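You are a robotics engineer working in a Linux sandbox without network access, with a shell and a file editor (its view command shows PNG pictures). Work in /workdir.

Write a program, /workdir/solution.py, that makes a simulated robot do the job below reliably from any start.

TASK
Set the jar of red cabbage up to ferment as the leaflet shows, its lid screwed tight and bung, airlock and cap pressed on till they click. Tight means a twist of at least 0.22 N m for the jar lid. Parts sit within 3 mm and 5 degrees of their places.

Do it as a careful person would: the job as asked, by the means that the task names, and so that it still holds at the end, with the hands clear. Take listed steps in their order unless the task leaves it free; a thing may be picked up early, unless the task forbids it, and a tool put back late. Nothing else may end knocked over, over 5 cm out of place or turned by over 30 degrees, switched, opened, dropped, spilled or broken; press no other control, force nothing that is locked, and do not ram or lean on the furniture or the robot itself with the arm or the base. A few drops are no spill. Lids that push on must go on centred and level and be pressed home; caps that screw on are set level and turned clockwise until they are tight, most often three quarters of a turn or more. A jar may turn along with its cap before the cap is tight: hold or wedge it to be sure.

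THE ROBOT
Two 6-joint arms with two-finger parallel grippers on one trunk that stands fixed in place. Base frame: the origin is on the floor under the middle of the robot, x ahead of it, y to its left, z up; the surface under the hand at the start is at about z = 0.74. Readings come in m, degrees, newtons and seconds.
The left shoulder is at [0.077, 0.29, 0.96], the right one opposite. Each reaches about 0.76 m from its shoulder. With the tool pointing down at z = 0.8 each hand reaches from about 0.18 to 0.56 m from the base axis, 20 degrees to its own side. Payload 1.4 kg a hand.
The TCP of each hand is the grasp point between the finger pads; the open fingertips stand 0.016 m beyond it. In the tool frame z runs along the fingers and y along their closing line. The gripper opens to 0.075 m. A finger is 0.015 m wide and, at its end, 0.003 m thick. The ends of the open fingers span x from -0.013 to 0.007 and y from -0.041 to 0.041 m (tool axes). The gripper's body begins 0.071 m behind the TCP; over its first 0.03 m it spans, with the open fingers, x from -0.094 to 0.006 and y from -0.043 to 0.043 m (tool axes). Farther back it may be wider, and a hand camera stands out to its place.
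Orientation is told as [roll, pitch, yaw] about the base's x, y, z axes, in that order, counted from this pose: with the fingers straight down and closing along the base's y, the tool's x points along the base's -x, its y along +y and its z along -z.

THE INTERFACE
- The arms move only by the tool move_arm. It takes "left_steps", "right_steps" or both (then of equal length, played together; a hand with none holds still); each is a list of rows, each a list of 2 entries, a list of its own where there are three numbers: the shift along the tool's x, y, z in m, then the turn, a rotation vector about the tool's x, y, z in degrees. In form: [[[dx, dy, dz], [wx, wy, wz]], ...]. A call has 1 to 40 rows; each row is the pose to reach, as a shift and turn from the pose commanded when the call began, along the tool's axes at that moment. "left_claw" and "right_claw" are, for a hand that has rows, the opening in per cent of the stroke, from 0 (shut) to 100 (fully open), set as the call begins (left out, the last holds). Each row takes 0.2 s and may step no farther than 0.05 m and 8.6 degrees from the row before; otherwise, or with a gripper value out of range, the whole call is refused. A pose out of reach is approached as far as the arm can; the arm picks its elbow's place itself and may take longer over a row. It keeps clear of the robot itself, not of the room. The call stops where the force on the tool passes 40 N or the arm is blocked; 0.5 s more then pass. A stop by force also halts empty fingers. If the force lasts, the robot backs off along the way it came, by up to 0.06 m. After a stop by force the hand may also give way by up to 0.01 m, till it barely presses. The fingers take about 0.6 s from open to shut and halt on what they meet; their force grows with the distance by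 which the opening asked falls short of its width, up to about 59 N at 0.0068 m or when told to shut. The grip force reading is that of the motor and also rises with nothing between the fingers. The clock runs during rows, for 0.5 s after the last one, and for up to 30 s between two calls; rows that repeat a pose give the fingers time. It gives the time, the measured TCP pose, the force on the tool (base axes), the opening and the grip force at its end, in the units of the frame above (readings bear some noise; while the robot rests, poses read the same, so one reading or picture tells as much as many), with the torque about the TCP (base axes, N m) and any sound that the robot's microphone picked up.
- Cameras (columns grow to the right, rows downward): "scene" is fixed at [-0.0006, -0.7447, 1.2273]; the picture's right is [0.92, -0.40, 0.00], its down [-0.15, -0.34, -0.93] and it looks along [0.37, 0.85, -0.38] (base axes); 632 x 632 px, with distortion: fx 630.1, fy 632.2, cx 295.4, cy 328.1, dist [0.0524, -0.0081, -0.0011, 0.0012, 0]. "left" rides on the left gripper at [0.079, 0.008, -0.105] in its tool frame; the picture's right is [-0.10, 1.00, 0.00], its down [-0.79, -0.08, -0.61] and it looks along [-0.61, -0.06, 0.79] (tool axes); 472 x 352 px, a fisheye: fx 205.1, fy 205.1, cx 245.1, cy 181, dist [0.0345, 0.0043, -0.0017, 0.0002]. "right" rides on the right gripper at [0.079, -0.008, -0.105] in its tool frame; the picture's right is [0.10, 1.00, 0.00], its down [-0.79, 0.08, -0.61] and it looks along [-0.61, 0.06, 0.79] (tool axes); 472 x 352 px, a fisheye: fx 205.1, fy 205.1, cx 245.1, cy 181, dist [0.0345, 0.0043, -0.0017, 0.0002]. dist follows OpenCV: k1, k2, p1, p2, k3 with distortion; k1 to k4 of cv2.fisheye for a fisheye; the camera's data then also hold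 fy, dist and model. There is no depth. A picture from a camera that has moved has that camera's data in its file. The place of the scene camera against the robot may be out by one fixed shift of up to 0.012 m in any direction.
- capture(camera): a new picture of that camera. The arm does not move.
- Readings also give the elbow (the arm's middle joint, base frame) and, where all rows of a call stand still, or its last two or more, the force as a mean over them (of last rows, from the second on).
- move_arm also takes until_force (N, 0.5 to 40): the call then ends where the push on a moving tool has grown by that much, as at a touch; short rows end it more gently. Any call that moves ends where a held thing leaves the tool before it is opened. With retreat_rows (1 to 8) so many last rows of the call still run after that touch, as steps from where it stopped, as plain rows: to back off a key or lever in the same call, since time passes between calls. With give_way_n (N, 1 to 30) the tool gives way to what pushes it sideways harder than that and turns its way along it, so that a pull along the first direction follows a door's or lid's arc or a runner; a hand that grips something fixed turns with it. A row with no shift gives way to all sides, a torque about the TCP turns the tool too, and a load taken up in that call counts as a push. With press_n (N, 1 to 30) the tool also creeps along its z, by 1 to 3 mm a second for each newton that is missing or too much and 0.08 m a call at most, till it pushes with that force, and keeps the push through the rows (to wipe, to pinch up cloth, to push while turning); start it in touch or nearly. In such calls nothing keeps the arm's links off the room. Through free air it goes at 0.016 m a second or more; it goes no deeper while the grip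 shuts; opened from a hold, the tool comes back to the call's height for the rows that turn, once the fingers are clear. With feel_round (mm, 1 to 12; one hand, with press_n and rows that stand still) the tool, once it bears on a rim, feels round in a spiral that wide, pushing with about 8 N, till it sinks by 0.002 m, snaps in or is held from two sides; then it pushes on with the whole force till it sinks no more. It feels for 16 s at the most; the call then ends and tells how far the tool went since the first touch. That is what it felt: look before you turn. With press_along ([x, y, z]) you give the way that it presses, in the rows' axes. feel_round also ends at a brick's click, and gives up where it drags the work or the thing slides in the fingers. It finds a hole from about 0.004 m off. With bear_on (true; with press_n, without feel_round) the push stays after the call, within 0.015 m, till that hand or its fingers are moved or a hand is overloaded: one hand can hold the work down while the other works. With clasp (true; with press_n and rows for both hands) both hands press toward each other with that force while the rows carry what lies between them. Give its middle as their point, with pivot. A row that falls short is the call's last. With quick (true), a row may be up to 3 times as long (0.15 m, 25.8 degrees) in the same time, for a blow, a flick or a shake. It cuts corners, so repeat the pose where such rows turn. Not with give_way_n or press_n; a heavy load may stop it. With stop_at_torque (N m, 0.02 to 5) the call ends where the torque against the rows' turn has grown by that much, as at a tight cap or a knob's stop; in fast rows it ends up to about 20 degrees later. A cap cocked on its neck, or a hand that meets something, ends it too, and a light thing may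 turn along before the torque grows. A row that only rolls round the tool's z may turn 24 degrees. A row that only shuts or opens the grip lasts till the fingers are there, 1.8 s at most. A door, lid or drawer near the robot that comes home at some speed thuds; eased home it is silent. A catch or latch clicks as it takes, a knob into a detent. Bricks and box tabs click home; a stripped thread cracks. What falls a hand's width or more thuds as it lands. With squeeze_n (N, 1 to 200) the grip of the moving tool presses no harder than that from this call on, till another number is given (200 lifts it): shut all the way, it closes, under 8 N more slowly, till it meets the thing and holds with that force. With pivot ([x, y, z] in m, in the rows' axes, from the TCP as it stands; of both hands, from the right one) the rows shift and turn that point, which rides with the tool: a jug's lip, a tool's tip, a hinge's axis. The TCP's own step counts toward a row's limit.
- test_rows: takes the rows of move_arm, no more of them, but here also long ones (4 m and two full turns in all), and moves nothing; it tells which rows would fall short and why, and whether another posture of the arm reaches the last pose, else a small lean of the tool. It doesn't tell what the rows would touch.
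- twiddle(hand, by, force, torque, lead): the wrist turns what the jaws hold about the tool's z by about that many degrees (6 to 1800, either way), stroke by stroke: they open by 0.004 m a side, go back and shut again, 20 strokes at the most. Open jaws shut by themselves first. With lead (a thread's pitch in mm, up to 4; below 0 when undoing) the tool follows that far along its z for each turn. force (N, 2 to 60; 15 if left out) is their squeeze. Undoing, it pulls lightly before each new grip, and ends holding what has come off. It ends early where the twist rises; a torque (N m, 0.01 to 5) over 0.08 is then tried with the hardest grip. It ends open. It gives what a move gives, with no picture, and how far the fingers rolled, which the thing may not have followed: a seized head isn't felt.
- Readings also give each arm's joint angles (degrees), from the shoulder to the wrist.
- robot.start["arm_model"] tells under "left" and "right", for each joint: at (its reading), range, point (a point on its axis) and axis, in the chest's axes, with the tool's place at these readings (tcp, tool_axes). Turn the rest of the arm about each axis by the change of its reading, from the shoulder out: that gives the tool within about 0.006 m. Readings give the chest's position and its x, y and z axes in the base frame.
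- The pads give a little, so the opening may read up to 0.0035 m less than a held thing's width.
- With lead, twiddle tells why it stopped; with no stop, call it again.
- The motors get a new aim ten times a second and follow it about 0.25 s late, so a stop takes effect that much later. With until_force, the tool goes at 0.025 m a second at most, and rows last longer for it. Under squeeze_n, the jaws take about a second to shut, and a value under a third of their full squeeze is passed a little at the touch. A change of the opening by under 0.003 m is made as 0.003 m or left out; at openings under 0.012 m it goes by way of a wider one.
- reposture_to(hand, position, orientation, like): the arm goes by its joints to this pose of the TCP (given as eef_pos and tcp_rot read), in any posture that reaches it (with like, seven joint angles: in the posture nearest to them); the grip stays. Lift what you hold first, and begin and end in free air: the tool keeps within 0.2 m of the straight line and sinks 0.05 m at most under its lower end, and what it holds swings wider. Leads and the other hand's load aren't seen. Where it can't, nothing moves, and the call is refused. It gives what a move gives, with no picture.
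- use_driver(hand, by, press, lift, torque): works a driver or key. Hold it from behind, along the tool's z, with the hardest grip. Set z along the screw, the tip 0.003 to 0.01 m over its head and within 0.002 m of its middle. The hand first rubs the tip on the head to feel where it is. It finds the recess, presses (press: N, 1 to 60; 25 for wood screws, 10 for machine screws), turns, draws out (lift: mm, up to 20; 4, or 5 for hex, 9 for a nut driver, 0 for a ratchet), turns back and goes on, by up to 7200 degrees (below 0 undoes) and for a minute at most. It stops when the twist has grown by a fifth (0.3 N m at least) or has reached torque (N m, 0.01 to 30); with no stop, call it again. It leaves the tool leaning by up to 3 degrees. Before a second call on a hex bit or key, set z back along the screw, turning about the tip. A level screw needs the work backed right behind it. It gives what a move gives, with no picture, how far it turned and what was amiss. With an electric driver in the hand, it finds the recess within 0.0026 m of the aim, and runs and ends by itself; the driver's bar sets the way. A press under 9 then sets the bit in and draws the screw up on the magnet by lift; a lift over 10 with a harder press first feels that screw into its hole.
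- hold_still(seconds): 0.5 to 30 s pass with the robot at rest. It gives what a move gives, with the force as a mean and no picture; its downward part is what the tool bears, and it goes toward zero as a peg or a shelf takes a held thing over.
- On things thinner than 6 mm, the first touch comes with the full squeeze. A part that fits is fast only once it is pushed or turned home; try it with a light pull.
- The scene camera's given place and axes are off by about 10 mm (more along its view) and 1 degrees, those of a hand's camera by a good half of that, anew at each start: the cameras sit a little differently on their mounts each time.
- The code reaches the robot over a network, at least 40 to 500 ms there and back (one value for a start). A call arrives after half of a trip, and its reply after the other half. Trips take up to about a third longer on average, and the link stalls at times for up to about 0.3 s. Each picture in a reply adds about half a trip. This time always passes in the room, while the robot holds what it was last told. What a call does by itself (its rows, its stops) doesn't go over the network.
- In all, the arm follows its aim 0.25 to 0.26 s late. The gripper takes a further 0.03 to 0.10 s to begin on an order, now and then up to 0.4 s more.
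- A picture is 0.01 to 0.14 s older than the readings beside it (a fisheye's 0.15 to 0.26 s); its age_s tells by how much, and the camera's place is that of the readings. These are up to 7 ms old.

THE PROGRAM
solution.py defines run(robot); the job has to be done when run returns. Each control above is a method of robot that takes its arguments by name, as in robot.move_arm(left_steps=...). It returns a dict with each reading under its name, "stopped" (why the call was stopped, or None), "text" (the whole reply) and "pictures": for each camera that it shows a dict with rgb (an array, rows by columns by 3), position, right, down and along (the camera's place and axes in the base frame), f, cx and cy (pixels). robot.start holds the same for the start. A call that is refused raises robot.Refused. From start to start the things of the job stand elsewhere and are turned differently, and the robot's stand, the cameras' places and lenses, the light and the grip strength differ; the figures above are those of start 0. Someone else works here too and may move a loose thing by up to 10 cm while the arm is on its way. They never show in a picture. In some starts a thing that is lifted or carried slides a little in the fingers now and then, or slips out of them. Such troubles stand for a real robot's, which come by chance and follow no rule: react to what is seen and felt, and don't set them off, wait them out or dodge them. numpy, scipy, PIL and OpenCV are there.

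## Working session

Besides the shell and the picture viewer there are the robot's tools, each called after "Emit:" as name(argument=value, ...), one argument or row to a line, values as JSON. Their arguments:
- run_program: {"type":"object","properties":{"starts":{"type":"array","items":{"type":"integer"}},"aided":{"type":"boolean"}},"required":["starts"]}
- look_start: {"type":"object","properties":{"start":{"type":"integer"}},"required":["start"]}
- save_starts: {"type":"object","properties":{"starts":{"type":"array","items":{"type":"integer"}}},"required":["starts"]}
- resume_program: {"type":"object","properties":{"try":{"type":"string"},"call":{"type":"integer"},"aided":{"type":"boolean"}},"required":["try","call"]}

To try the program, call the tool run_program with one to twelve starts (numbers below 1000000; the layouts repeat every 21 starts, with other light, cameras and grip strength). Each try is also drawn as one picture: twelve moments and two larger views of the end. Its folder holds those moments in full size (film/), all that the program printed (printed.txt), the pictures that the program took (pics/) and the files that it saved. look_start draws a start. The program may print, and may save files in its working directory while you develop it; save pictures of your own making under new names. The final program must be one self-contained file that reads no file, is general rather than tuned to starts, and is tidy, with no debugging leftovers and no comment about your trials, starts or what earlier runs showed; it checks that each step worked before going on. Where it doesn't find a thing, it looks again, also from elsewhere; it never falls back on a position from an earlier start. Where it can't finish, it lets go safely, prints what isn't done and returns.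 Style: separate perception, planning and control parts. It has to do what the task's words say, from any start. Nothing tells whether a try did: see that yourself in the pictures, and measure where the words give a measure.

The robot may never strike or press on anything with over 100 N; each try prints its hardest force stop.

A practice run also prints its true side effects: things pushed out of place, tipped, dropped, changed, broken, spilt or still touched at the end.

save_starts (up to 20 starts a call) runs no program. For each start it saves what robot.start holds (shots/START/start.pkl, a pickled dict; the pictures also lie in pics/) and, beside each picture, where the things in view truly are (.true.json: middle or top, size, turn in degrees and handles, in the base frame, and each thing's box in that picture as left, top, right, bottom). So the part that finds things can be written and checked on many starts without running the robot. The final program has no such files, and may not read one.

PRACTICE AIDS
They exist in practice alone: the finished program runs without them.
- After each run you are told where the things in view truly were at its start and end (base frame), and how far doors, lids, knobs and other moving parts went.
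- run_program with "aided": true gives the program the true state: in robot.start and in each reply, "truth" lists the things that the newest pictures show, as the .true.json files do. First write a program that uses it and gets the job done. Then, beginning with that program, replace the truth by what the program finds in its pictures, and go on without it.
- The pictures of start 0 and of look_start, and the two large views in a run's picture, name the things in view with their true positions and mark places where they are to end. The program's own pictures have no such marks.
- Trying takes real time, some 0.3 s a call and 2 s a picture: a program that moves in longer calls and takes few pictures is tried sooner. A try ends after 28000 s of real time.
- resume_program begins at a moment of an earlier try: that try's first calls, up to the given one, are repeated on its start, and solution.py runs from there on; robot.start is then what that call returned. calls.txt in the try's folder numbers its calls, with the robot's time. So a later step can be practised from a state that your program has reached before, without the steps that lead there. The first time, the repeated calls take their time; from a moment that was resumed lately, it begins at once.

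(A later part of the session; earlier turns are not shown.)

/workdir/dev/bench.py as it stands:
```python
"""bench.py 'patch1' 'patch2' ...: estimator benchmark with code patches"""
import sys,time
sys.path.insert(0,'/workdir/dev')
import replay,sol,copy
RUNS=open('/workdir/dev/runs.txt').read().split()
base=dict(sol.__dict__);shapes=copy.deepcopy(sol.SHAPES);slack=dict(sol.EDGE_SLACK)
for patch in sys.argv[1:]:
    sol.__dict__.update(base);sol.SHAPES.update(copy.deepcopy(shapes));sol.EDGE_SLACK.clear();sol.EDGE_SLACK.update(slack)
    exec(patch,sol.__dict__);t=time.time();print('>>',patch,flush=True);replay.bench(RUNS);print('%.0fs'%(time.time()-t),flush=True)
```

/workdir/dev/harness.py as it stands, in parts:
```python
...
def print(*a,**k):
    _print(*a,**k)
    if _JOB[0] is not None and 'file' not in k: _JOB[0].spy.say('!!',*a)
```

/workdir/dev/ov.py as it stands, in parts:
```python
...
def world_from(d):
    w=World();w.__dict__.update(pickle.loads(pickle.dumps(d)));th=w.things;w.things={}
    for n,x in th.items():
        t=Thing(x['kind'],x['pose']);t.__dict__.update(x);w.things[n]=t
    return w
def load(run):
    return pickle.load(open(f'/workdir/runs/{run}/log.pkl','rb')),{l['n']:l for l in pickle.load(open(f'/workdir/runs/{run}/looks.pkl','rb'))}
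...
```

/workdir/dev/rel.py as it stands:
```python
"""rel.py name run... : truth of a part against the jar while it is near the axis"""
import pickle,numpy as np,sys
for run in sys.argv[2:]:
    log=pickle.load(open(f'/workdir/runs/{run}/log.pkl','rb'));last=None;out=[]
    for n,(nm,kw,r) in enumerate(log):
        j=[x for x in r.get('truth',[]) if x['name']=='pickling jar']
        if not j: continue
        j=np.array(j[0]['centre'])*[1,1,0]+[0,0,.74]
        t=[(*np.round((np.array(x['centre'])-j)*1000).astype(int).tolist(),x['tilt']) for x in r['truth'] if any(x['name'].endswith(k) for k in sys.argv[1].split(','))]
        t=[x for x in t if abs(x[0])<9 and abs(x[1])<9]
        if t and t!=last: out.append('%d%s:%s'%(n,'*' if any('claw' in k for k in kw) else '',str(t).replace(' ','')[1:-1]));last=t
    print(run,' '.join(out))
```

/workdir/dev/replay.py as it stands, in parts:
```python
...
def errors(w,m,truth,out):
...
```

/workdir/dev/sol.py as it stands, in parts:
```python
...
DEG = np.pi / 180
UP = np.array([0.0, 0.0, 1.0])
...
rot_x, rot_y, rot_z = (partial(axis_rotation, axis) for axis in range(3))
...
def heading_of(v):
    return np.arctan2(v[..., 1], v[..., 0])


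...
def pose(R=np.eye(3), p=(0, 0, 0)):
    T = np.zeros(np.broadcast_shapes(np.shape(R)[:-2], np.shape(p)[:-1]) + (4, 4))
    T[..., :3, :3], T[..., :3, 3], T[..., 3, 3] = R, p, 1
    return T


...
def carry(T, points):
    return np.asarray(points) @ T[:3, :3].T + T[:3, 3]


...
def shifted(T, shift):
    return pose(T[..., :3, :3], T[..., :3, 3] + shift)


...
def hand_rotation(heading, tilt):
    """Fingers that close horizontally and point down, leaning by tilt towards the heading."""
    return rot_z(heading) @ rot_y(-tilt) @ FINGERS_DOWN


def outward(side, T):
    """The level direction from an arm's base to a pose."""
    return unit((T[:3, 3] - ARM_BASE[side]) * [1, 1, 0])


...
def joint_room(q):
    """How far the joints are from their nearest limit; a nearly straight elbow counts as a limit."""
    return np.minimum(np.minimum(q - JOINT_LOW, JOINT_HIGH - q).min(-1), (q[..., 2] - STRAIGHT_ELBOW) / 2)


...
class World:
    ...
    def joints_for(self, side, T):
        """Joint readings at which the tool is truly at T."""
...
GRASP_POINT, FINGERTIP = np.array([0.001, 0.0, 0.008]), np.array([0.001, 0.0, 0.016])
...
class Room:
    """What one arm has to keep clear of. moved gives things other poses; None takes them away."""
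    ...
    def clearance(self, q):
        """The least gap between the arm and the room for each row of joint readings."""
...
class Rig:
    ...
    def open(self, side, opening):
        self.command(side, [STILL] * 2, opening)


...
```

```bash
cd /workdir; python3 dev/rel.py float 020_start2 020_start4 021_start1 022_start12 022_start3 025_start5 025_start6 025_start7 | cut -c1-700; echo; python3 dev/rel.py grid,weight 022_start12 022_start13 025_start6 025_start7 | cut -c1-1500
```

```text
020_start2 381:(-1,-2,287,3) 385:(-3,0,264,2) 386:(-1,1,269,3) 387:(-1,1,266,3) 388:(0,2,271,3) 391:(-1,2,264,3) 392:(-1,-1,270,3) 393:(-2,-1,269,3) 394:(-2,-1,268,3) 397:(-2,-1,264,3) 398:(0,-2,271,4) 399:(-2,0,264,3) 400:(-1,-1,268,3) 402:(-1,-1,269,3) 403:(-3,0,250,3) 405:(-3,1,251,3) 406:(0,1,241,3) 407*:(-2,2,216,0) 440:(-2,3,216,0) 448:(-3,3,216,0) 449:(-2,2,216,0) 451:(-2,3,216,0) 456:(-3,2,216,0) 457*:(-2,2,216,0)
020_start4 464:(3,-1,285,2) 467:(3,-1,286,2) 468:(-1,0,264,1) 469:(1,1,269,1) 470:(0,1,265,1) 473:(0,0,250,1) 476:(1,1,244,2) 477*:(-1,1,216,0)
021_start1 359:(-3,-2,286,1) 360*:(-3,-2,286,0) 363:(-2,-1,264,1) 364:(-2,-2,265,1) 365:(-1,0,270,1) 366:(-1,-1,268,1) 369:(-2,0,252,1) 372:(-1,1,240,2) 374:(-2,0,242,2) 375*:(-3,0,216,0)
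022_start12 408:(-1,-1,286,1) 409*:(-1,-1,285,1) 412:(0,0,265,1) 413:(1,1,266,1) 414:(1,1,267,1) 419:(0,1,265,0) 422:(1,2,252,0) 425:(0,1,241,0) 427*:(0,1,216,0) 458:(1,1,216,0) 459:(0,1,216,0) 460:(1,1,216,0) 462:(0,1,216,0)
022_start3 423:(-1,2,288,1) 427:(-1,2,264,2) 428:(0,1,265,1) 431:(0,-1,265,1) 432:(0,-1,267,1) 435:(0,-1,266,1) 438:(0,-1,251,0) 441:(2,-1,243,0) 443:(1,-1,243,0) 444:(1,-1,244,0) 445*:(1,-1,216,0) 502:(0,-1,217,0) 503*:(1,-1,216,0)
025_start5 496:(-5,2,286,0) 497*:(-4,2,286,0) 500:(-1,0,267,0) 502:(0,0,267,0) 505:(1,0,250,0) 508:(1,0,241,0) 509:(1,0,241,1) 512:(0,1,243,0) 515:(1,1,241,0) 518:(1,0,242,0) 521:(1,0,241,0) 524:(1,0,242,0) 531*:(0,0,216,0) 567:(-1,0,217,0) 568*:(0,0,216,0)
025_start6 477:(-3,1,287,0) 481:(-3,1,269,0) 482:(-2,1,267,0) 485:(-2,0,266,0) 488:(-1,-1,267,0) 489:(-1,0,268,0) 490:(-1,-1,267,0) 491:(-1,-1,268,0) 492:(-2,-1,268,0) 495:(-3,-1,253,0) 498:(-3,-2,241,0) 499:(-2,-2,240,0) 500:(-1,-1,242,0) 502:(-1,-1,241,0) 503:(-2,-2,240,0) 506:(-2,-1,241,0) 509:(-1,-1,242,0) 512*:(-2,0,216,0) 541:(-1,0,216,0) 546:(-2,0,216,0) 547:(-1,0,216,0) 553:(-1,-1,216,0) 554*:(-2,0,216,0)
025_start7 467:(0,-1,290,1) 471:(-2,0,265,1) 472:(-1,-1,267,1) 474:(-1,0,267,1) 475:(-1,0,250,1) 478:(-1,0,241,1) 479:(0,0,242,0) 482*:(0,0,217,0) 511*:(0,0,218,0) 513:(-1,0,218,2) 514:(0,0,217,0) 516:(1,0,217,0) 520:(1,0,217,1) 522:(0,0,216,0)

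022_start12 34:(-1,-1,193,1) 38:(-3,1,175,1) 39:(-2,1,176,1) 41:(-2,1,176,2) 42:(-1,0,179,2) 43:(-1,0,178,1) 45:(-2,1,176,1) 46:(-2,0,177,1) 49:(-2,0,163,1) 52:(-2,0,126,1) 54*:(-1,0,123,0) 69:(-1,0,123,0),(-4,1,177,0) 73:(-1,0,123,0),(-2,0,158,0) 76:(-1,0,123,0),(-1,0,141,0) 79:(-1,0,123,0),(-1,0,126,0) 80:(-1,0,123,0),(-1,0,125,0) 82:(-1,0,123,0),(-2,1,122,0) 83:(-1,0,123,0),(-1,0,125,1) 84*:(-2,0,123,0),(-3,1,112,0) 99:(-2,0,123,0),(-3,1,112,0),(-2,1,176,1) 103:(-2,0,123,0),(-3,1,112,0),(-1,0,159,1) 105:(-2,0,123,0),(-3,1,112,0),(-2,0,159,1) 106:(-2,0,123,0),(-3,1,112,0),(-1,0,143,0) 107:(-2,0,123,0),(-3,1,112,0),(-1,0,142,0) 109:(-2,0,123,0),(-3,0,112,0),(-1,0,130,0) 111*:(-2,0,123,0),(-3,0,112,0),(-1,0,128,0) 141:(-2,0,123,0),(-3,0,112,0),(-2,0,128,0) 219:(-1,0,123,0),(-2,0,112,0),(-1,0,128,0) 234:(-1,1,123,0),(-2,1,112,0),(-1,0,128,0) 236:(-2,0,123,0),(-2,0,112,0),(-1,0,128,0) 244:(-1,1,123,0),(-2,2,112,0),(-1,1,128,0) 245:(-1,0,123,0),(-2,1,112,0),(-1,0,128,0) 287:(-1,1,123,0),(-2,1,112,0),(-1,0,128,0) 288*:(-1,1,123,0),(-2,2,112,0),(-1,1,128,0)
022_start13 34:(-3,-4,194,1) 38:(-2,-1,173,1) 39:(0,-2,175,1) 40:(-1,-1,174,1) 43:(-1,0,162,1) 46:(0,0,124,1) 47:(0,0,123,1) 49*:(0,1,123,0) 64:(0,1,123,0),(-2,1,171,1) 68:(0,1,123,0),(-1,1,158,0) 69:(0,1,123,0),(-1,2,157,0) 72:(0,1,123,0),(-1,1,156,0) 73:(0,1,123,0),(0,0,156,0) 75:(0,1,123,0),(1,1,157,1) 78:(0,1,123,0),(1,1,156,1) 80:(0,1,123,0),(1,1,157,1) 83:(0,1,123,0),(0,1,144,1) 86:(0,1,123,0),(-1,0,134,1) 87:(0,1,123,0),(-1,1,133,1) 89*:(-1,3,123,0),(-1,3,112,0)
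025_start6 34:(-2,2,199,1) 38:(-1,0,177,1) 39:(-1,-2,178,0) 40:(-1,0,174,1) 41:(-1,-1,174,0) 44:(0,-2,163,1) 45:(1,-2,163,1) 47:(-1,0,125,1) 48:(-1,0,124,1) 50:(0,-2,126,1) 51:(0,-1,123,1) 55:(-1,0,123,1) 56:(0,-2,128,1) 57:(-1,-1,123,0) 76:(-1,-1,123,0),(-6,-1,177,0) 77*:(-1,-1,123,0),(-5,-2,177,0) 80:(-1,-1,123,0),(-3,-1,160,1) 83:(-1,-1,123,0),(-3,-1,159,0) 84:(-1,-1,123,0),(-1,0,159,1) 85:(-1,-1,123,0),(-2,-1,158,0) 86:(-1,-1,123,0),(-4,-1,156,0) 87:(-1,-1,123,0),(-3,-1,158,0) 90:(-2,-1,123,0),(-3,-1,145,1) 92:(-2,-1,123,0),(-3,-1,144,0) 93:(-2,-1,123,0),(-3,-1,129,0) 94:(-2,-1,123,0),(-3,0,127,0) 97:(-2,-1,123,0),(-1,0,129,0) 98:(-2,-1,123,0),(-3,0,128,0) 101:(-2,-1,123,0),(-3,0,129,0) 104:(-2,-1,123,0),(-3,-1,129,0) 107:(-2,-1,123,0),(-3,-1,130,0) 110*:(-3,-1,123,0),(-3,-2,112,0) 126:(-3,-1,123,0),(-3,-2,112,0),(-5,3,175,1) 127*:(-3,-1,123,0),(-3,-2,112,0),(-5,3,173,1) 130:(-3,-1,123,0),(-3,-2,112,0),(-3,2,155,2) 131:(-3,-1,123,0),(-3,-2,112,0),(-1,0,160,1) 132:(-3,-1,123,0),(-3,-2,112,0),(-2,1,156,1) 134:(-3,-1,123,0),(-3,-2,112,0),(-2,0,160,1) 137:(-3,-1,123,0),(-3,-2,112,0),(-2,1,155,2) 138:(-3,-1,123,0),(-3,-2,112,0),(-1,-1,159,1) 139:(-3,-1,123,0),(-3,-2,112,0),(-1,-1,158,1) 141:(-3,-1,123,0),(-3,-2,112,0),(-2,-1,158,1) 144:(-3,-1,123,0),(-3,-2,112,0),(-3,0,153,1) 145:(-3,-1,123,0),(-3,-2,112,0),(-2,-2,159,1) 146:(-3,-1,123,0),(-3,-2,112,0),(-4,0,153,1) 147:(-3,-1,123,0),(-3,-2,112,0),(-2,-2,160,1) 148:(-3,-1,123,0),(-3,-2,112,0),(-4,0,154,1) 151:(-3,-1,123,0),(-3,
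025_start7 35:(-1,-1,195,1) 39:(-3,0,175,0) 40:(-3,0,175,1) 41:(-1,-1,178,2) 44:(-1,0,178,1) 48:(-2,1,177,1) 51:(-2,-1,163,1) 54:(-2,-1,126,1) 56:(-1,0,124,1) 60:(0,0,127,1) 61:(-1,0,126,1) 64*:(-1,0,123,0) 80:(-1,0,123,0),(-2,1,178,1) 81*:(-1,0,123,0),(-2,1,177,1) 84:(-1,0,123,0),(-2,1,158,0) 85:(-1,0,123,0),(-1,1,157,0) 88:(-1,0,123,0),(-2,1,156,0) 89:(-1,0,123,0),(0,1,159,1) 90:(-1,0,123,0),(1,1,159,1) 91:(-1,0,123,0),(-1,1,156,0) 94:(-1,0,123,0),(0,0,144,0) 97:(0,0,123,0),(-1,1,125,0) 101:(-1,1,123,0),(-1,2,125,1) 102:(-1,1,123,0),(-1,2,126,1) 105:(0,1,123,0),(0,2,128,1) 108:(0,1,123,0),(-1,0,127,0) 111*:(0,1,123,0),(0,0,112,0) 126:(0,1,123,0),(0,0,112,0),(-1,0,177,1) 130:(0,1,123,0),(0,0,112,0),(-1,1,157,0) 131:(0,1,123,0),(0,0,112,0),(-1,0,158,0) 134:(0,1,123,0),(0,0,112,0),(0,0,159,0) 135:(0,1,123,0),(0,0,112,0),(-1,1,157,0) 138:(0,1,123,0),(0,0,112,0),(-1,1,143,0) 141:(0,1,123,0),(0,0,112,0),(-1,1,133,0) 142:(0,1,123,0),(0,0,112,0),(-1,1,130,0) 145*:(0,1,123,0),(0,0,112,0),(-1,1,128,0) 180:(-1,1,123,0),(-1,0,112,0),(-2,1,128,0) 191*:(-1,1,123,0),(-1,0,112,0),(-1,1,128,0) 200:(-1,1,123,0),(-1,0,112,0),(-2,1,128,0) 206*:(-1,1,123,0),(-1,0,112,0),(-1,1,128,0) 221*:(-1,1,123,0),(-1,0,112,0),(-2,1,128,0) 222:(-1,1,123,0),(-1,0,112,0),(-1,1,128,0) 224:(-1,1,123,0),(-1,0,112,0),(-2,1,128,0) 225:(-1,1,123,0),(-1,0,112,0),(-1,1,128,0) 226:(-1,1,123,0),(-1,0,112,0),(-2,1,128,0) 228:(-1,1,123,0),(-1,0,112,0),(-1,1,128,0) 229:(-1,0,123,0),(-1,0,112,0),(-2,1,128,0) 230:(-1,1,123,0
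```

```bash
cd /workdir; cat dev/t_plan.py; cat /tmp/b1.out; python3 - <<'E'
import json,glob,numpy as np
for s in (13,34,17,38,5,26,12,33):
    d={}
    for f in glob.glob(f'/workdir/shots/{s}/pics/*.true.json'):
        j=json.load(open(f))
        for x in (j if isinstance(j,list) else j.get('things',j)):
            d[x['name'],tuple(x['centre'])]=x
    print(s,[(k[0].split()[-1],k[1][:2],round(min(np.hypot(k[1][0]-.06,k[1][1]-y) for y in(.3,-.3)),3)) for k in d if min(np.hypot(k[1][0]-.06,k[1][1]-y) for y in(.3,-.3))>.62])
E
```

```text
import sys,time,pickle
sys.path.insert(0,'/workdir/dev')
from sol import *
from lay import truth
from t_survey import NM
np.set_printoptions(precision=2,suppress=True,linewidth=190)
def true_world(st):
    w=World();k=0
    for t in truth(st):
        n=NM[t['name']]
        if n=='weight': k+=1;n='weight %d'%k
        if n=='leaflet':
            continue
        w.put(n,lying('airlock',np.array(t['centre']),t['yaw']*DEG) if n=='airlock' else standing(t['centre']),spread(1,1,1))
    w.free_table=(MAP_X>0.15)&(MAP_X<0.8)
    return w
H={'grid':.10,'weight 1':.103,'weight 2':.119,'lid':.14,'bung':.161,'airlock':.169,'float':.20,'cap':.236}
LF={'grid':(0,.02,.065),'weight 1':(.033,.06),'weight 2':(.017,.045),'lid':(0,.03),'bung':(0,.03),'airlock':(0,.04),'float':(0.02,.065),'cap':(0,.03)}
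if __name__=='__main__':
  for st in (list(map(int,sys.argv[1:])) or range(21)):
    w=true_world(st);t0=time.time();out=[]
    if 'jar' not in w.things: print(st,'no jar');continue
    for n in PARTS:
        if n not in w.things: out.append(n+' ?');continue
        f=FITS[n];seat=shifted(w.things['jar'].pose,UP*f.rest)
        p=plan_pick(w,n,shifted(w.things['jar'].pose,UP*f.lowest),np.linspace(0,f.entry+STANDOFF-f.lowest,3))
        if p is None:
            d=plan_tug(w,n);out.append(n[:3]+' DRAG '+str(d and (d.twist,d.side,round(angle_between(d.hand[:3,2],-UP)/DEG),round(np.arcsin(d.hand[2,1])/DEG))))
            if d:
                w.things[n].pose=nudged(d.hand,d.twist)@inverse(d.hand)@w.things[n].pose;p=plan_pick(w,n,shifted(w.things['jar'].pose,UP*f.lowest),np.linspace(0,f.entry+STANDOFF-f.lowest,3))
        if p is None: out.append('NONE')
        else:
            tilt=angle_between(p.hand[:3,2],-w.things[n].pose[:3,2])/DEG
            out.append('%s %s%.0f%s'%(n[:3],p.side[0],tilt,('' if p.relay is None else ' RELAY')+(' roll%.0f'%(np.arcsin(p.hand[2,1])/DEG) if abs(p.hand[2,1])>0.1 else '')))
        w.things[n].pose=seat
    print(st,'|'.join(out),'%.1fs'%(time.time()-t0),flush=True)
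13 [('weight', (0.785, 0.253), np.float64(0.727)), ('lid', (0.69, 0.066), np.float64(0.672)), ('leaflet', (0.71, -0.254), np.float64(0.652))]
34 [('weight', (0.785, 0.253), np.float64(0.727)), ('lid', (0.69, 0.066), np.float64(0.672))]
17 [('grid', (0.8, 0.25), np.float64(0.742)), ('lid', (0.748, 0.42), np.float64(0.698))]
38 [('grid', (0.8, 0.25), np.float64(0.742)), ('lid', (0.748, 0.42), np.float64(0.698))]
5 []
26 []
12 [('airlock', (0.645, -0.011), np.float64(0.652))]
33 [('airlock', (0.645, -0.011), np.float64(0.652))]
```

```bash
cd /workdir; cat > /tmp/f2.py <<'E'
import sys;sys.path.insert(0,'/workdir/dev')
from ov import *
import sol
st=pickle.load(open('/workdir/runs/025_start17/state_survey.pkl','rb'));w=world_from(st['world'])
print({k:(v.pose[:3,3]*1000).round(0) for k,v in w.things.items()});print(w.errors['left'][:6]/DEG,w.errors['left'][10:13]*1000)
side='left';T=w.things['grid'].pose;away=outward(side,T)
for height,pt in ((0.028,GRASP_POINT),(0.040,GRASP_POINT),(0.040,np.array([-0.002,0,0.012]))):
  for roll in (0,15,20,25,30,35,40,50,60):
    turn,tilt=(v.ravel()*DEG for v in np.mgrid[-10:11:5,40:80:1])
    R=hand_rotation(heading_of(away)+turn,tilt)@rot_z(roll*DEG)
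    hands=pose(R,carry(T,UP*height)-R@pt)
    room=Room(w,side,0.011+0.02)
    q=w.joints_for(side,hands);c=room.clearance(q)
    # radial slack
    best=None
    for i in np.flatnonzero(c>0):
        pass
    ds=np.arange(-0.03,0.03,0.001)
    ok=[]
    for d in ds:
        w2=shifted(hands,d*away);q=w.joints_for(side,w2)
        r=Room(w,side,0.031,moved={'grid':shifted(T,d*away)})
        m=joint_room(q)>0
        if m.any() and (r.clearance(q[m])>0).any(): ok.append((d,np.flatnonzero(m)[r.clearance(q[m])>0][0]))
    if ok: print(height,pt[2],roll,'slack %.0f'%(ok[-1][0]*1000),turn[ok[-1][1]]/DEG,tilt[ok[-1][1]]/DEG)
E
python3 /tmp/f2.py; cat /tmp/b1.out
```

```text
{'jar': array([458., 195., 740.]), 'stand': array([ 380., -143.,  740.]), 'grid': array([799., 254., 740.]), 'weight 1': array([628., 102., 740.]), 'weight 2': array([656., 189., 740.]), 'lid': array([747., 424., 740.]), 'bung': array([266., -81., 740.]), 'float': array([274.,   1., 740.]), 'cap': array([338.,  94., 740.]), 'airlock': array([530.,  52., 757.])}
[-0.1  -0.53 -0.54 -0.45  0.43 -0.17] [-6.07  0.9   0.81]
0.028 0.008 20 slack -28 -5.0 57.0
0.028 0.008 25 slack -27 -10.0 57.0
0.028 0.008 30 slack -23 -10.0 58.00000000000001
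0.028 0.008 35 slack -19 -10.0 59.00000000000001
0.028 0.008 40 slack -12 -10.0 60.99999999999999
0.028 0.008 50 slack -9 -10.0 60.99999999999999
0.04 0.008 0 slack -22 0.0 59.99999999999999
0.04 0.008 15 slack -18 -5.0 60.99999999999999
0.04 0.008 20 slack -17 -10.0 60.99999999999999
0.04 0.008 25 slack -14 -10.0 62.0
0.04 0.008 30 slack -10 -10.0 63.0
0.04 0.008 35 slack -6 -10.0 64.0
0.04 0.008 40 slack -1 -10.0 66.0
0.04 0.008 50 slack 0 -10.0 65.0
0.04 0.012 0 slack -17 0.0 59.99999999999999
0.04 0.012 15 slack -16 -5.0 59.99999999999999
0.04 0.012 20 slack -12 -5.0 60.99999999999999
0.04 0.012 25 slack -9 -10.0 62.0
0.04 0.012 30 slack -5 -10.0 63.0
0.04 0.012 35 slack -2 -10.0 64.0
0.04 0.012 40 slack 2 -10.0 65.0
0.04 0.012 50 slack 5 -10.0 66.0
0.04 0.012 60 slack -3 -10.0 59.99999999999999
```

```bash
cd /workdir; cat dev/rz.py | head -30; grep -n "capture" runs/025_start7/trace.txt | sed -n 11,16p; python3 - <<'E'
import pickle,cv2,numpy as np,json,glob
log=pickle.load(open('/workdir/runs/025_start7/log.pkl','rb'))
ims=[cv2.resize(list(r['pictures'].values())[0]['rgb'][...,::-1],None,fx=2,fy=2,interpolation=cv2.INTER_CUBIC) for n,(nm,kw,r) in enumerate(log) if nm=='capture' and 24<n<34]
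cv2.imwrite('/workdir/pics/m.png',np.hstack(ims[:2]))
print([x for x in log[0][2]['truth'] if 'grid' in x['name']])
E
```

```text
import sys
sys.path.insert(0,'/workdir/dev')
from replay import *
# rz.py run name scale w,h n:cam ...  replayed estimate + edges
run,name,sc,crop=sys.argv[1],sys.argv[2],int(sys.argv[3]),list(map(int,sys.argv[4].split(',')));want=[(int(a.split(':')[0]),{'l':'left','r':'right'}[a.split(':')[1]]) for a in sys.argv[5:]];ims=[]
class Done(Exception): pass
def hook(w,m,truth,out):
    if name in w.things and w.things[name].holder:
        t=truth_of(truth,w,m.q,name);T=w.pose_of(name,m.q);print(m.n,list(m.views),'tilt %.1f'%(angle_between(T[:3,2],UP)/DEG),t and t['tilt'],m.shares(name),carry(w.things[name].pose,UP*GRIPS[w.things[name].kind].height)*1000)
    for n,c in want:
        if n!=m.n: continue
        v=m.views[c];im=canvas(v,sc);raw=im.copy();T=inverse(v.pose)@w.pose_of(name,m.q)
        for k in w.things[name].looks: dots(im,outline(v,SHAPES[k],T)[1],sc,(0,255,255))
        for k,e in m.seen.get((c,name),[]): dots(im,e.pixels,sc,(0,0,255));dots(im,e.pixels+1/sc,sc,(0,0,255))
        p=v.pixels_of(middle_of(w.things[name].kind,T)).astype(int);x0,y0=np.clip(p[0]-crop[0]//2,0,472-crop[0]),np.clip(p[1]-crop[1]//2,0,352-crop[1])
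        s=np.s_[y0*sc:(y0+crop[1])*sc,x0*sc:(x0+crop[0])*sc];ims.append(im[s])
    if m.n>=max(n for n,c in want): raise Done
try: replay(run,hook)
except Done: pass
cv2.imwrite('/workdir/pics/m.png',np.hstack(ims))
30:#25 capture left
33:#27 capture left
39:#32 capture left
44:#34 capture left
49:#37 capture left
50:#38 capture right
[{'name': 'pressing grid', 'centre': [0.422, 0.224, 0.763], 'size': [0.08, 0.08, 0.046], 'yaw': -47.0, 'tilt': 0, 'foot_top_z': [0.74, 0.786]}]
```

View /workdir/pics/m.png

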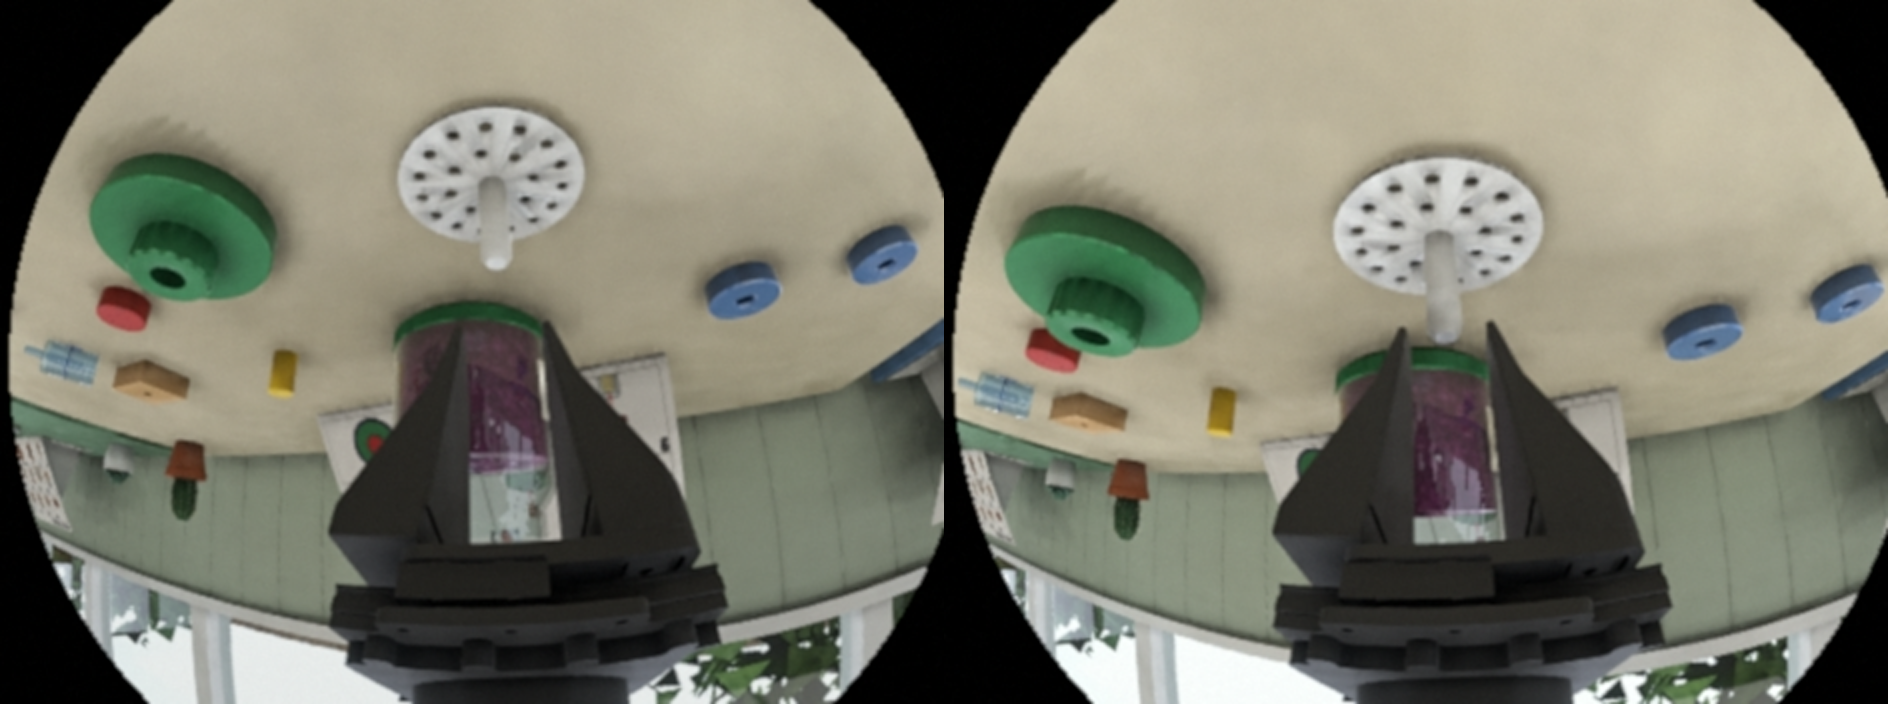

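```bash
cd /workdir; sleep 200; cat /tmp/b1.out; ps aux | grep bench | wc -l; cat dev/replay.py
```

```text
4
"""Replay the estimator over a run's pictures; report errors of held/checked things against their base."""
import sys,pickle,os
os.environ['OMP_NUM_THREADS']='1';os.environ['OPENBLAS_NUM_THREADS']='1'
sys.path.insert(0,'/workdir/dev')
from ov import *
import sol
cv2.setNumThreads(1)
NM={'pickle weight':'weight','jar lid':'lid','rubber bung':'bung','airlock float':'float','airlock cap':'cap','pickling jar':'jar','pressing grid':'grid','airlock':'airlock','airlock stand':'stand'}
def build(log,d):
    views={}
    for k,c in enumerate(d['cams'][::-1]):
        v=View(log[d['n']-k][2]['pictures'][c] if d['n'] else log[0][2]['pictures'][c]);v.balance(d['white'].get(c,np.array([200.,190,165])));views[c]=v
    m=Moment(d['q'],{c:views[c] for c in d['cams']});m.n=d['n'];return m
def truth_of(truth,w,q,name):
    k=w.things[name].kind;m=middle_of(k,w.pose_of(name,q));c=[x for x in truth if NM.get(x['name'])==k]
    return min(c,key=lambda x:np.linalg.norm(np.array(x['centre'])-m)) if c else None
def replay(run,hook=None,policy=None):
    log=pickle.load(open(f'/workdir/runs/{run}/log.pkl','rb'));ev=pickle.load(open(f'/workdir/runs/{run}/events.pkl','rb'))
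    st=pickle.load(open(f'/workdir/runs/{run}/state_survey.pkl','rb'));w=world_from(st['world'])
    n0=int([l for l in open(f'/workdir/runs/{run}/trace.txt') if l.startswith('== checkpoint survey')][0].split()[-1])
    out=[];last=None;skip=False
    for name,n,a in ev:
        if n<=n0: continue
        if name=='observe':
            if not a or (last==n and len(a)==1): continue
            last=n;ms=[build(log,d) for d in a]
            for c,v in ms[0].views.items():
                nm=w.held_by(c)
                if nm and len(ms)==1:
                    h=GRIPS[w.things[nm].kind].height;T0=w.things[nm].pose;w.follow_slide(nm,v,h);T1=w.things[nm].pose
                    if T1 is not T0 and SLID[0]: print('   slid',run,n,nm,(carry(T1,UP*h)-carry(T0,UP*h))*1000,round(twist_between(T0,T1)[4]/DEG))
            w.observe(ms)
            if len(ms)==1:
                truth=sum((log[n-k][2].get('truth',[]) for k in range(len(ms[0].views))),[])
                if hook: hook(w,ms[0],truth,out)
        elif name=='put' and len(a[0])>3: continue
        elif name=='loosen' and w.things[a[0][0]].holder and run<'022': continue
        elif policy and policy(w,name,a[0],n): continue
        else: getattr(w,name)(*a[0],**a[1])
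    return out
def errors(w,m,truth,out):
    for name,t in w.things.items():
        if not t.holder or len(m.views)<2: continue
        base=FITS[name].base;a,b=truth_of(truth,w,m.q,name),truth_of(truth,w,m.q,base)
        if a is None or b is None: continue
        T=w.pose_of(name,m.q);est=middle_of(t.kind,T)-middle_of(w.things[base].kind,w.things[base].pose);tr=np.array(a['centre'])-np.array(b['centre'])
        if length(tr[:2])>0.01: continue
        e=(est-tr)*1000;e[2]=(middle_of(t.kind,T)[2]-a['centre'][2])*1000
        f=unit(w.tool(t.holder,m.q[t.holder])[:3,0]*[-1,-1,0]);out.append((m.n,name,e[:2]@f[:2],np.cross(f,e)[2],e[2],angle_between(T[:3,2],UP)/DEG,a['tilt']))
def summary(res):
    from collections import defaultdict
    by=defaultdict(list)
    for run,out in res.items():
        per=defaultdict(list)
        for o in out: per[o[1]].append(o[2:])
        for k,v in per.items(): by[k.split()[0]].append(np.r_[np.mean(v[-3:],0)[:3],np.mean([abs(x[3]-x[4]) for x in v[-3:]])])
    tot=[]
    for k,v in by.items():
        v=np.array(v);r=np.hypot(v[:,0],v[:,1]);tot+=list(r)
        print('%-8s n%2d fwd %+.2f±%.2f side %+.2f±%.2f z %+.2f±%.2f tilt %.1f max %.1f | rms %.2f max %.2f'%(k,len(v),v[:,0].mean(),v[:,0].std(),v[:,1].mean(),v[:,1].std(),v[:,2].mean(),v[:,2].std(),v[:,3].mean(),v[:,3].max(),np.sqrt((r**2).mean()),r.max()))
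    print('all rms %.3f'%np.sqrt(np.mean(np.square(tot))))
def one(run): return replay(run,errors,POLICY[0])
POLICY=[None];SLID=['-s' in sys.argv]
def bench(runs,policy=None,show=False):
    from multiprocessing import Pool
    POLICY[0]=policy
    with Pool(min(len(runs),os.cpu_count())) as p: res=dict(zip(runs,p.map(one,runs,1)))
    if show:
        for r,out in res.items():
            for o in out: print(r,o[0],o[1],np.round(o[2:],1))
    summary(res);return res
if __name__=='__main__': bench([a for a in sys.argv[1:] if a[0]!='-'],show='-v' in sys.argv)
```

```bash
cd /workdir; sleep 150; cat /tmp/b1.out; ps aux | grep bench | wc -l; python3 - <<'E'
import re,glob
for f in sorted(glob.glob('/workdir/runs/02[1-5]*/trace.txt')):
    out={};part=''
    for l in open(f):
        if l.startswith('====='): part=l.split()[1]
        if l.startswith('   seen'):
            d={}
            for c,n,a,b in re.findall(r'(\w)\.(\w+):(\d+)/(\d+)',l):
                x=d.setdefault(n,[0,0]);x[0]+=int(a);x[1]+=int(b)
            for n,(a,b) in d.items():
                if b>60 and a<0.1*b: out.setdefault(n,[]).append(part)
    print(f.split('/')[3],{k:(len(v),sorted(set(v))) for k,v in out.items()})
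E
```

```text
FS=1.004;CS=(0,0)
grid     n 8 fwd +1.03±0.70 side +0.75±0.46 z +0.27±0.73 tilt 0.7 max 1.0 | rms 1.52 max 2.42
weight   n15 fwd +0.70±0.67 side -0.02±0.39 z +0.63±0.68 tilt 0.6 max 1.9 | rms 1.04 max 2.13
lid      n 7 fwd +1.23±0.38 side +0.41±0.38 z +0.65±0.35 tilt 0.4 max 0.6 | rms 1.40 max 1.83
bung     n 7 fwd +0.25±0.55 side -0.03±0.19 z +0.78±0.24 tilt 0.7 max 1.2 | rms 0.63 max 0.96
airlock  n 7 fwd +0.26±0.76 side -0.03±0.83 z +1.56±0.39 tilt 0.8 max 1.5 | rms 1.16 max 1.66
float    n 6 fwd +0.52±0.46 side +0.07±0.52 z +0.52±0.38 tilt 0.4 max 0.6 | rms 0.87 max 1.30
cap      n 6 fwd +0.77±0.47 side +0.36±0.28 z +0.30±0.55 tilt 0.3 max 0.6 | rms 1.01 max 1.49
all rms 1.130
139s
FS=1;CS=(0,0.5)
grid     n 8 fwd +0.96±0.71 side +0.68±0.43 z +0.45±0.74 tilt 0.6 max 1.0 | rms 1.44 max 2.36
weight   n15 fwd +0.63±0.60 side -0.05±0.42 z +0.73±0.65 tilt 0.6 max 1.8 | rms 0.97 max 1.90
lid      n 7 fwd +1.24±0.42 side +0.41±0.35 z +0.79±0.32 tilt 0.3 max 0.6 | rms 1.42 max 1.91
bung     n 7 fwd +0.27±0.57 side -0.04±0.21 z +0.76±0.21 tilt 0.7 max 1.2 | rms 0.66 max 1.00
airlock  n 7 fwd +0.23±0.74 side -0.02±0.85 z +1.61±0.38 tilt 0.9 max 1.4 | rms 1.15 max 1.65
float    n 6 fwd +0.52±0.44 side +0.05±0.53 z +0.61±0.38 tilt 0.4 max 0.6 | rms 0.86 max 1.25
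cap      n 6 fwd +0.71±0.57 side +0.33±0.33 z +0.39±0.53 tilt 0.3 max 0.6 | rms 1.02 max 1.53
all rms 1.100
145s
FS=1;CS=(0,0);PLAY_SPREAD=np.repeat([0.7*MM,0.35*DEG],3)
grid     n 8 fwd +0.86±0.61 side +0.46±0.34 z +0.65±0.71 tilt 0.7 max 0.9 | rms 1.20 max 1.96
weight   n15 fwd +0.57±0.61 side -0.07±0.41 z +0.70±0.59 tilt 0.5 max 1.6 | rms 0.93 max 2.06
lid      n 7 fwd +1.18±0.31 side +0.28±0.21 z +0.78±0.35 tilt 0.3 max 0.4 | rms 1.27 max 1.71
bung     n 7 fwd +0.22±0.58 side -0.04±0.18 z +0.74±0.24 tilt 0.7 max 1.2 | rms 0.64 max 0.99
airlock  n 7 fwd +0.33±0.73 side +0.11±0.74 z +1.67±0.47 tilt 0.8 max 1.3 | rms 1.09 max 1.61
float    n 6 fwd +0.49±0.39 side +0.06±0.50 z +0.59±0.38 tilt 0.4 max 0.6 | rms 0.80 max 1.21
cap      n 6 fwd +0.64±0.45 side +0.25±0.39 z +0.38±0.50 tilt 0.4 max 0.6 | rms 0.91 max 1.30
all rms 1.000
137s
FS=1;CS=(0,0);SHAPE_SLACK=0.3*MM
grid     n 8 fwd +1.01±0.69 side +0.73±0.44 z +0.37±0.77 tilt 0.7 max 1.0 | rms 1.49 max 2.40
weight   n15 fwd +0.60±0.56 side -0.05±0.41 z +0.56±0.67 tilt 0.6 max 1.8 | rms 0.92 max 1.78
lid      n 7 fwd +1.42±0.46 side +0.41±0.31 z +0.55±0.34 tilt 0.4 max 0.6 | rms 1.57 max 2.19
bung     n 7 fwd +0.30±0.57 side -0.02±0.23 z +0.67±0.21 tilt 0.6 max 1.2 | rms 0.68 max 1.02
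airlock  n 7 fwd +0.29±0.74 side +0.01±0.88 z +1.57±0.48 tilt 0.9 max 1.4 | rms 1.19 max 1.70
float    n 6 fwd +0.57±0.48 side +0.01±0.53 z +0.48±0.38 tilt 0.4 max 0.6 | rms 0.92 max 1.43
cap      n 6 fwd +0.75±0.56 side +0.29±0.37 z +0.23±0.54 tilt 0.3 max 0.6 | rms 1.05 max 1.49
all rms 1.138
138s
1
021_start1 {'cab': (16, ['bung', 'cap', 'lid', 'weight']), 'grid': (1, ['weight'])}
021_start13 {'cab': (3, ['grid'])}
021_start3 {'grid': (8, ['grid'])}
021_start5 {'cab': (1, ['weight']), 'grid': (2, ['weight'])}
022_start12 {'cab': (24, ['airlock', 'bung', 'cap', 'lid'])}
022_start13 {'cab': (1, ['grid']), 'grid': (1, ['weight']), 'w2': (5, ['weight'])}
022_start3 {'grid': (2, ['grid', 'weight'])}
022_start5 {'grid': (2, ['grid', 'weight']), 'cab': (1, ['weight']), 'w2': (5, ['weight'])}
024_start13 {}
025_start13 {'cab': (26, ['airlock', 'bung', 'grid', 'lid']), 'grid': (3, ['weight']), 'jar': (14, ['bung', 'lid'])}
025_start17 {}
025_start5 {'grid': (3, ['grid', 'weight']), 'cab': (6, ['lid'])}
025_start6 {'cab': (30, ['airlock', 'bung', 'cap', 'lid', 'weight']), 'grid': (12, ['weight']), 'jar': (5, ['airlock', 'bung'])}
025_start7 {'grid': (1, ['weight']), 'cab': (18, ['bung', 'float', 'lid']), 'jar': (7, ['bung', 'lid'])}
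025_start8 {'grid': (5, ['weight']), 'cab': (12, ['airlock', 'lid']), 'jar': (7, ['lid'])}
```

```bash
cd /workdir; cp -r src /tmp/src_025; (python3 dev/bench.py 'PLAY_SPREAD=np.repeat([0.7*MM,0.7*DEG],3);SHAPES["airlock"]=[(0.004,0,0.0235),(0.017,0.0235,0.081)]' 'PLAY_SPREAD=np.repeat([1.5*MM,0.7*DEG],3);SHAPES["airlock"]=[(0.004,0,0.025),(0.017,0.025,0.081)]' 'PLAY_SPREAD=np.repeat([1.5*MM,0.35*DEG],3);SHAPES["airlock"]=[(0.004,0,0.025),(0.017,0.025,0.080)]' 'PLAY_SPREAD=np.repeat([0.7*MM,0.7*DEG],3);SHAPE_SLACK=0.08*MM' 'PLAY_SPREAD=np.repeat([0.7*MM,0.7*DEG],3);EDGE_SLACK["cabbage"]=1.5' > /tmp/b2.out 2>&1 &) ; cat dev/shape.py | head -40
```

```text
# linear bundle adjustment of rim radius / height per kind, things at true places
import sys,pickle,glob,collections,os
sys.path.insert(0,'/workdir/dev')
from ov import *
from t_survey import NM
def true_poses(truth,w):
    P={}
    for n,t in w.things.items():
        if t.holder or n in('stand','airlock') or not t.looks: continue
        m=middle_of(t.kind,t.pose);c=[x for x in truth if NM.get(x['name'])==t.kind]
        if not c: continue
        x=min(c,key=lambda x:np.linalg.norm(np.array(x['centre'])-m))
        if x['foot_top_z'][0]<0.7405 and x['tilt']==0 and np.linalg.norm(np.array(x['centre'][:2])-m[:2])<0.03: P[n]=standing(x['centre'])
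    return P
def pictures(run):
    log,looks=load(run);f=f'/workdir/runs/{run}/state_survey.pkl'
    if os.path.exists(f):
        st=pickle.load(open(f,'rb'));w=world_from(st['world']);gm=st['rig']['given_mounts']
        for n in range(1,min(looks)):
            if log[n][0]!='capture': continue
            (c,p),=log[n][2]['pictures'].items();v=View(p);wh=v.table_colour();v.balance(wh if wh is not None else st['rig']['white'][c])
            q={s:PARKED[s] for s in SIDES};q[c]=solve_joints(c,v.given_pose@inverse(gm[c]));m=Moment(q,{c:v});w.play={s:np.zeros(6) for s in SIDES};w.aim_views(m)
            yield w,m,v,log[n][2]['truth']
    for n,l in looks.items():
        w,m=moment(log,l)
        for k,c in enumerate(l['cams'][::-1]): yield w,m,m.views[c],log[n-k][2]['truth']
def collect(run):
    out=[]
    for w,m,v,truth in pictures(run):
        P=true_poses(truth,w)
        if len(P)<4: continue
        local={nm:inverse(v.pose)@w.pose_of(nm,m.q) for nm in w.things};E={}
        for nm in P:
            for kind in w.things[nm].looks:
                S_=EdgeSearch(v,kind,local[nm],3,w._screens(nm,kind,local));cnt=S_.counts;e=S_.edges() if cnt[1]>max(10,0.2*cnt[0]) else None
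                if e is not None: E[nm,kind]=e
        if len({k[0] for k in E})<4: continue
        C=v.pose
        for it in range(6):
            H=np.diag(np.repeat([.02,.05],3)**-2.0);g=np.zeros(6);rows=[]
```

```bash
cd /workdir; grep -h "   check" runs/021_start1/trace.txt runs/02[25]*/trace.txt | grep "grid\|weight\|float" | sort -s -k2,3 | cut -c10-150
```

```text
float true[ -3.   0. 216.] tilt0 est[ -1.8   0.1 216.6] tilt0.8 err[1.2 0.1 0.6] [('sunk float', np.int64(76), np.int64(35)), ('sunk float', 
float true[  0.   1. 216.] tilt0 est[  1.1   0.3 217.6] tilt0.3 err[ 1.1 -0.7  1.6] [('sunk float', np.int64(74), np.int64(37)), ('sunk float
float true[  1.  -1. 216.] tilt0 est[  1.4  -1.2 216.9] tilt0.8 err[ 0.4 -0.2  0.9] [('sunk float', np.int64(104), np.int64(80)), ('sunk floa
float true[  0.   0. 216.] tilt0 est[  0.7  -0.  216.4] tilt0.4 err[ 0.7 -0.   0.4] [('sunk float', np.int64(96), np.int64(63)), ('sunk float
float true[ -2.   0. 216.] tilt0 est[  0.2   0.1 217.4] tilt0.2 err[2.2 0.1 1.4] [('sunk float', np.int64(76), np.int64(32)), ('sunk float', 
float true[  0.   0. 217.] tilt0 est[  1.5  -0.2 217.7] tilt0.8 err[ 1.5 -0.2  0.7] [('sunk float', np.int64(89), np.int64(34)), ('sunk float
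grid true[  1.   1. 123.] tilt0 est[  1.4   0.2 123.5] tilt0.3 err[ 0.4 -0.8  0.5] [('grid', np.int64(227), np.int64(217)), ('grid', np.int64
grid true[ -1.   0. 123.] tilt0 est[  0.2   0.1 122.8] tilt0.6 err[ 1.2  0.1 -0.2] [('grid', np.int64(224), np.int64(200)), ('grid', np.int64
grid true[  0.   1. 123.] tilt0 est[  0.5   0.1 124. ] tilt0.7 err[ 0.5 -0.9  1. ] [('grid', np.int64(260), np.int64(244)), ('grid', np.int64
grid true[  0.   0. 123.] tilt0 est[  0.5   0.1 123.5] tilt0.4 err[0.5 0.1 0.5] [('grid', np.int64(211), np.int64(148)), ('grid', np.int64(22
grid true[  0.  -1. 123.] tilt0 est[  0.7  -0.4 122.8] tilt0.9 err[ 0.7  0.6 -0.2] [('grid', np.int64(213), np.int64(176)), ('grid', np.int64
grid true[  0.   1. 123.] tilt0 est[  0.1   0.3 124.3] tilt0.6 err[ 0.1 -0.7  1.3] [('grid', np.int64(266), np.int64(254)), ('grid', np.int64
grid true[ -1.   0. 123.] tilt0 est[  0.2  -0.2 122.8] tilt0.7 err[ 1.2 -0.2 -0.2] [('grid', np.int64(212), np.int64(177)), ('grid', np.int64
grid true[ -1.  -1. 123.] tilt0 est[  0.6  -0.7 123.3] tilt0.9 err[1.6 0.3 0.3] [('grid', np.int64(212), np.int64(49)), ('grid', np.int64(220
grid true[ -1.   0. 123.] tilt0 est[  0.4  -0.1 122.6] tilt0.7 err[ 1.4 -0.1 -0.4] [('grid', np.int64(227), np.int64(199)), ('grid', np.int64
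grid true[ -1.   0. 123.] tilt0 est[  0.2  -0.3 123.5] tilt0.7 err[ 1.2 -0.3  0.5] [('grid', np.int64(213), np.int64(150)), ('grid', np.int64
weight 1 true[  0.   0. 112.] tilt0 est[  0.4  -0.1 112.3] tilt0.8 err[ 0.4 -0.1  0.3] [('weight', np.int64(55), np.int64(52)), ('weight', np
weight 1 true[ -3.   1. 112.] tilt0 est[ -0.5  -0.  111.6] tilt1.2 err[ 2.5 -1.  -0.4] [('weight', np.int64(145), np.int64(113)), ('weight', 
weight 1 true[ -1.   3. 112.] tilt0 est[ -0.1   1.  112.4] tilt0.3 err[ 0.9 -2.   0.4] [('weight', np.int64(55), np.int64(49)), ('weight', np
weight 1 true[  1.  -1. 112.] tilt0 est[  0.5  -0.6 112.1] tilt0.9 err[-0.5  0.4  0.1] [('weight', np.int64(146), np.int64(131)), ('weight', 
weight 1 true[  1.   1. 112.] tilt0 est[  0.9   0.4 111.7] tilt0.7 err[-0.1 -0.6 -0.3] [('weight', np.int64(150), np.int64(131)), ('weight', 
weight 1 true[ -1.   0. 112.] tilt0 est[ -0.5  -0.4 112.7] tilt0.7 err[ 0.5 -0.4  0.7] [('weight', np.int64(54), np.int64(54)), ('weight', np
weight 1 true[  0.   0. 112.] tilt0 est[  0.8   0.1 112.1] tilt1.5 err[0.8 0.1 0.1] [('weight', np.int64(146), np.int64(130)), ('weight', np.
weight 1 true[ -3.  -2. 112.] tilt0 est[ -0.8  -0.5 111.7] tilt1.4 err[ 2.2  1.5 -0.3] [('weight', np.int64(49), np.int64(40)), ('weight', np
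weight 1 true[  0.   0. 112.] tilt0 est[  0.6  -0.6 112.1] tilt1.9 err[ 0.6 -0.6  0.1] [('weight', np.int64(146), np.int64(114)), ('weight', 
weight 1 true[ -1.   1. 112.] tilt0 est[  0.3   2.1 112. ] tilt1.5 err[1.3 1.1 0. ] [('weight', np.int64(57), np.int64(56)), ('weight', np.in
weight 2 true[  0.   1. 128.] tilt0 est[ -0.3   0.6 127.3] tilt2.1 err[-0.3 -0.4 -0.7] [('weight', np.int64(159), np.int64(121)), ('weight', 
weight 2 true[ -1.   0. 128.] tilt0 est[  0.5  -0.5 127.8] tilt0.7 err[ 1.5 -0.5 -0.2] [('weight', np.int64(90), np.int64(76)), ('weight', np
weight 2 true[  2.  -1. 128.] tilt0 est[  1.6  -0.2 127.8] tilt1.1 err[-0.4  0.8 -0.2] [('weight', np.int64(93), np.int64(79)), ('weight', np
weight 2 true[  0.   1. 128.] tilt0 est[  1.2  -0.5 127.9] tilt0.6 err[ 1.2 -1.5 -0.1] [('weight', np.int64(105), np.int64(88)), ('weight', n
weight 2 true[  0.   0. 128.] tilt0 est[  0.3  -0.5 127.6] tilt1.5 err[ 0.3 -0.5 -0.4] [('weight', np.int64(91), np.int64(82)), ('weight', np
weight 2 true[ -2.  -1. 128.] tilt0 est[  0.3  -1.7 127.6] tilt0.6 err[ 2.3 -0.7 -0.4] [('weight', np.int64(95), np.int64(76)), ('weight', np
weight 2 true[ -1.   1. 128.] tilt0 est[  0.5  -0.3 127.1] tilt1.1 err[ 1.5 -1.3 -0.9] [('weight', np.int64(82), np.int64(69)), ('weight', np
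weight 2 true[  0.   0. 128.] tilt0 est[  0.3   0.2 127.8] tilt1.7 err[ 0.3  0.2 -0.2] [('weight', np.int64(95), np.int64(84)), ('weight', np
```

```bash
cd /workdir; grep -n "capture" runs/025_start6/trace.txt | sed -n '/#10[5-9]/p;/#11[0-9]/p' | tr '\n' ' '; python3 dev/ov.py 025_start6 3 60,0,412,300 2 109 113 2>&1 | tail -3
```

```text
157:#105 capture left 158:#106 capture right 162:#108 capture left 163:#109 capture right 168:#112 capture left 169:#113 capture right 178:#116 capture left 181:#118 capture left 
```

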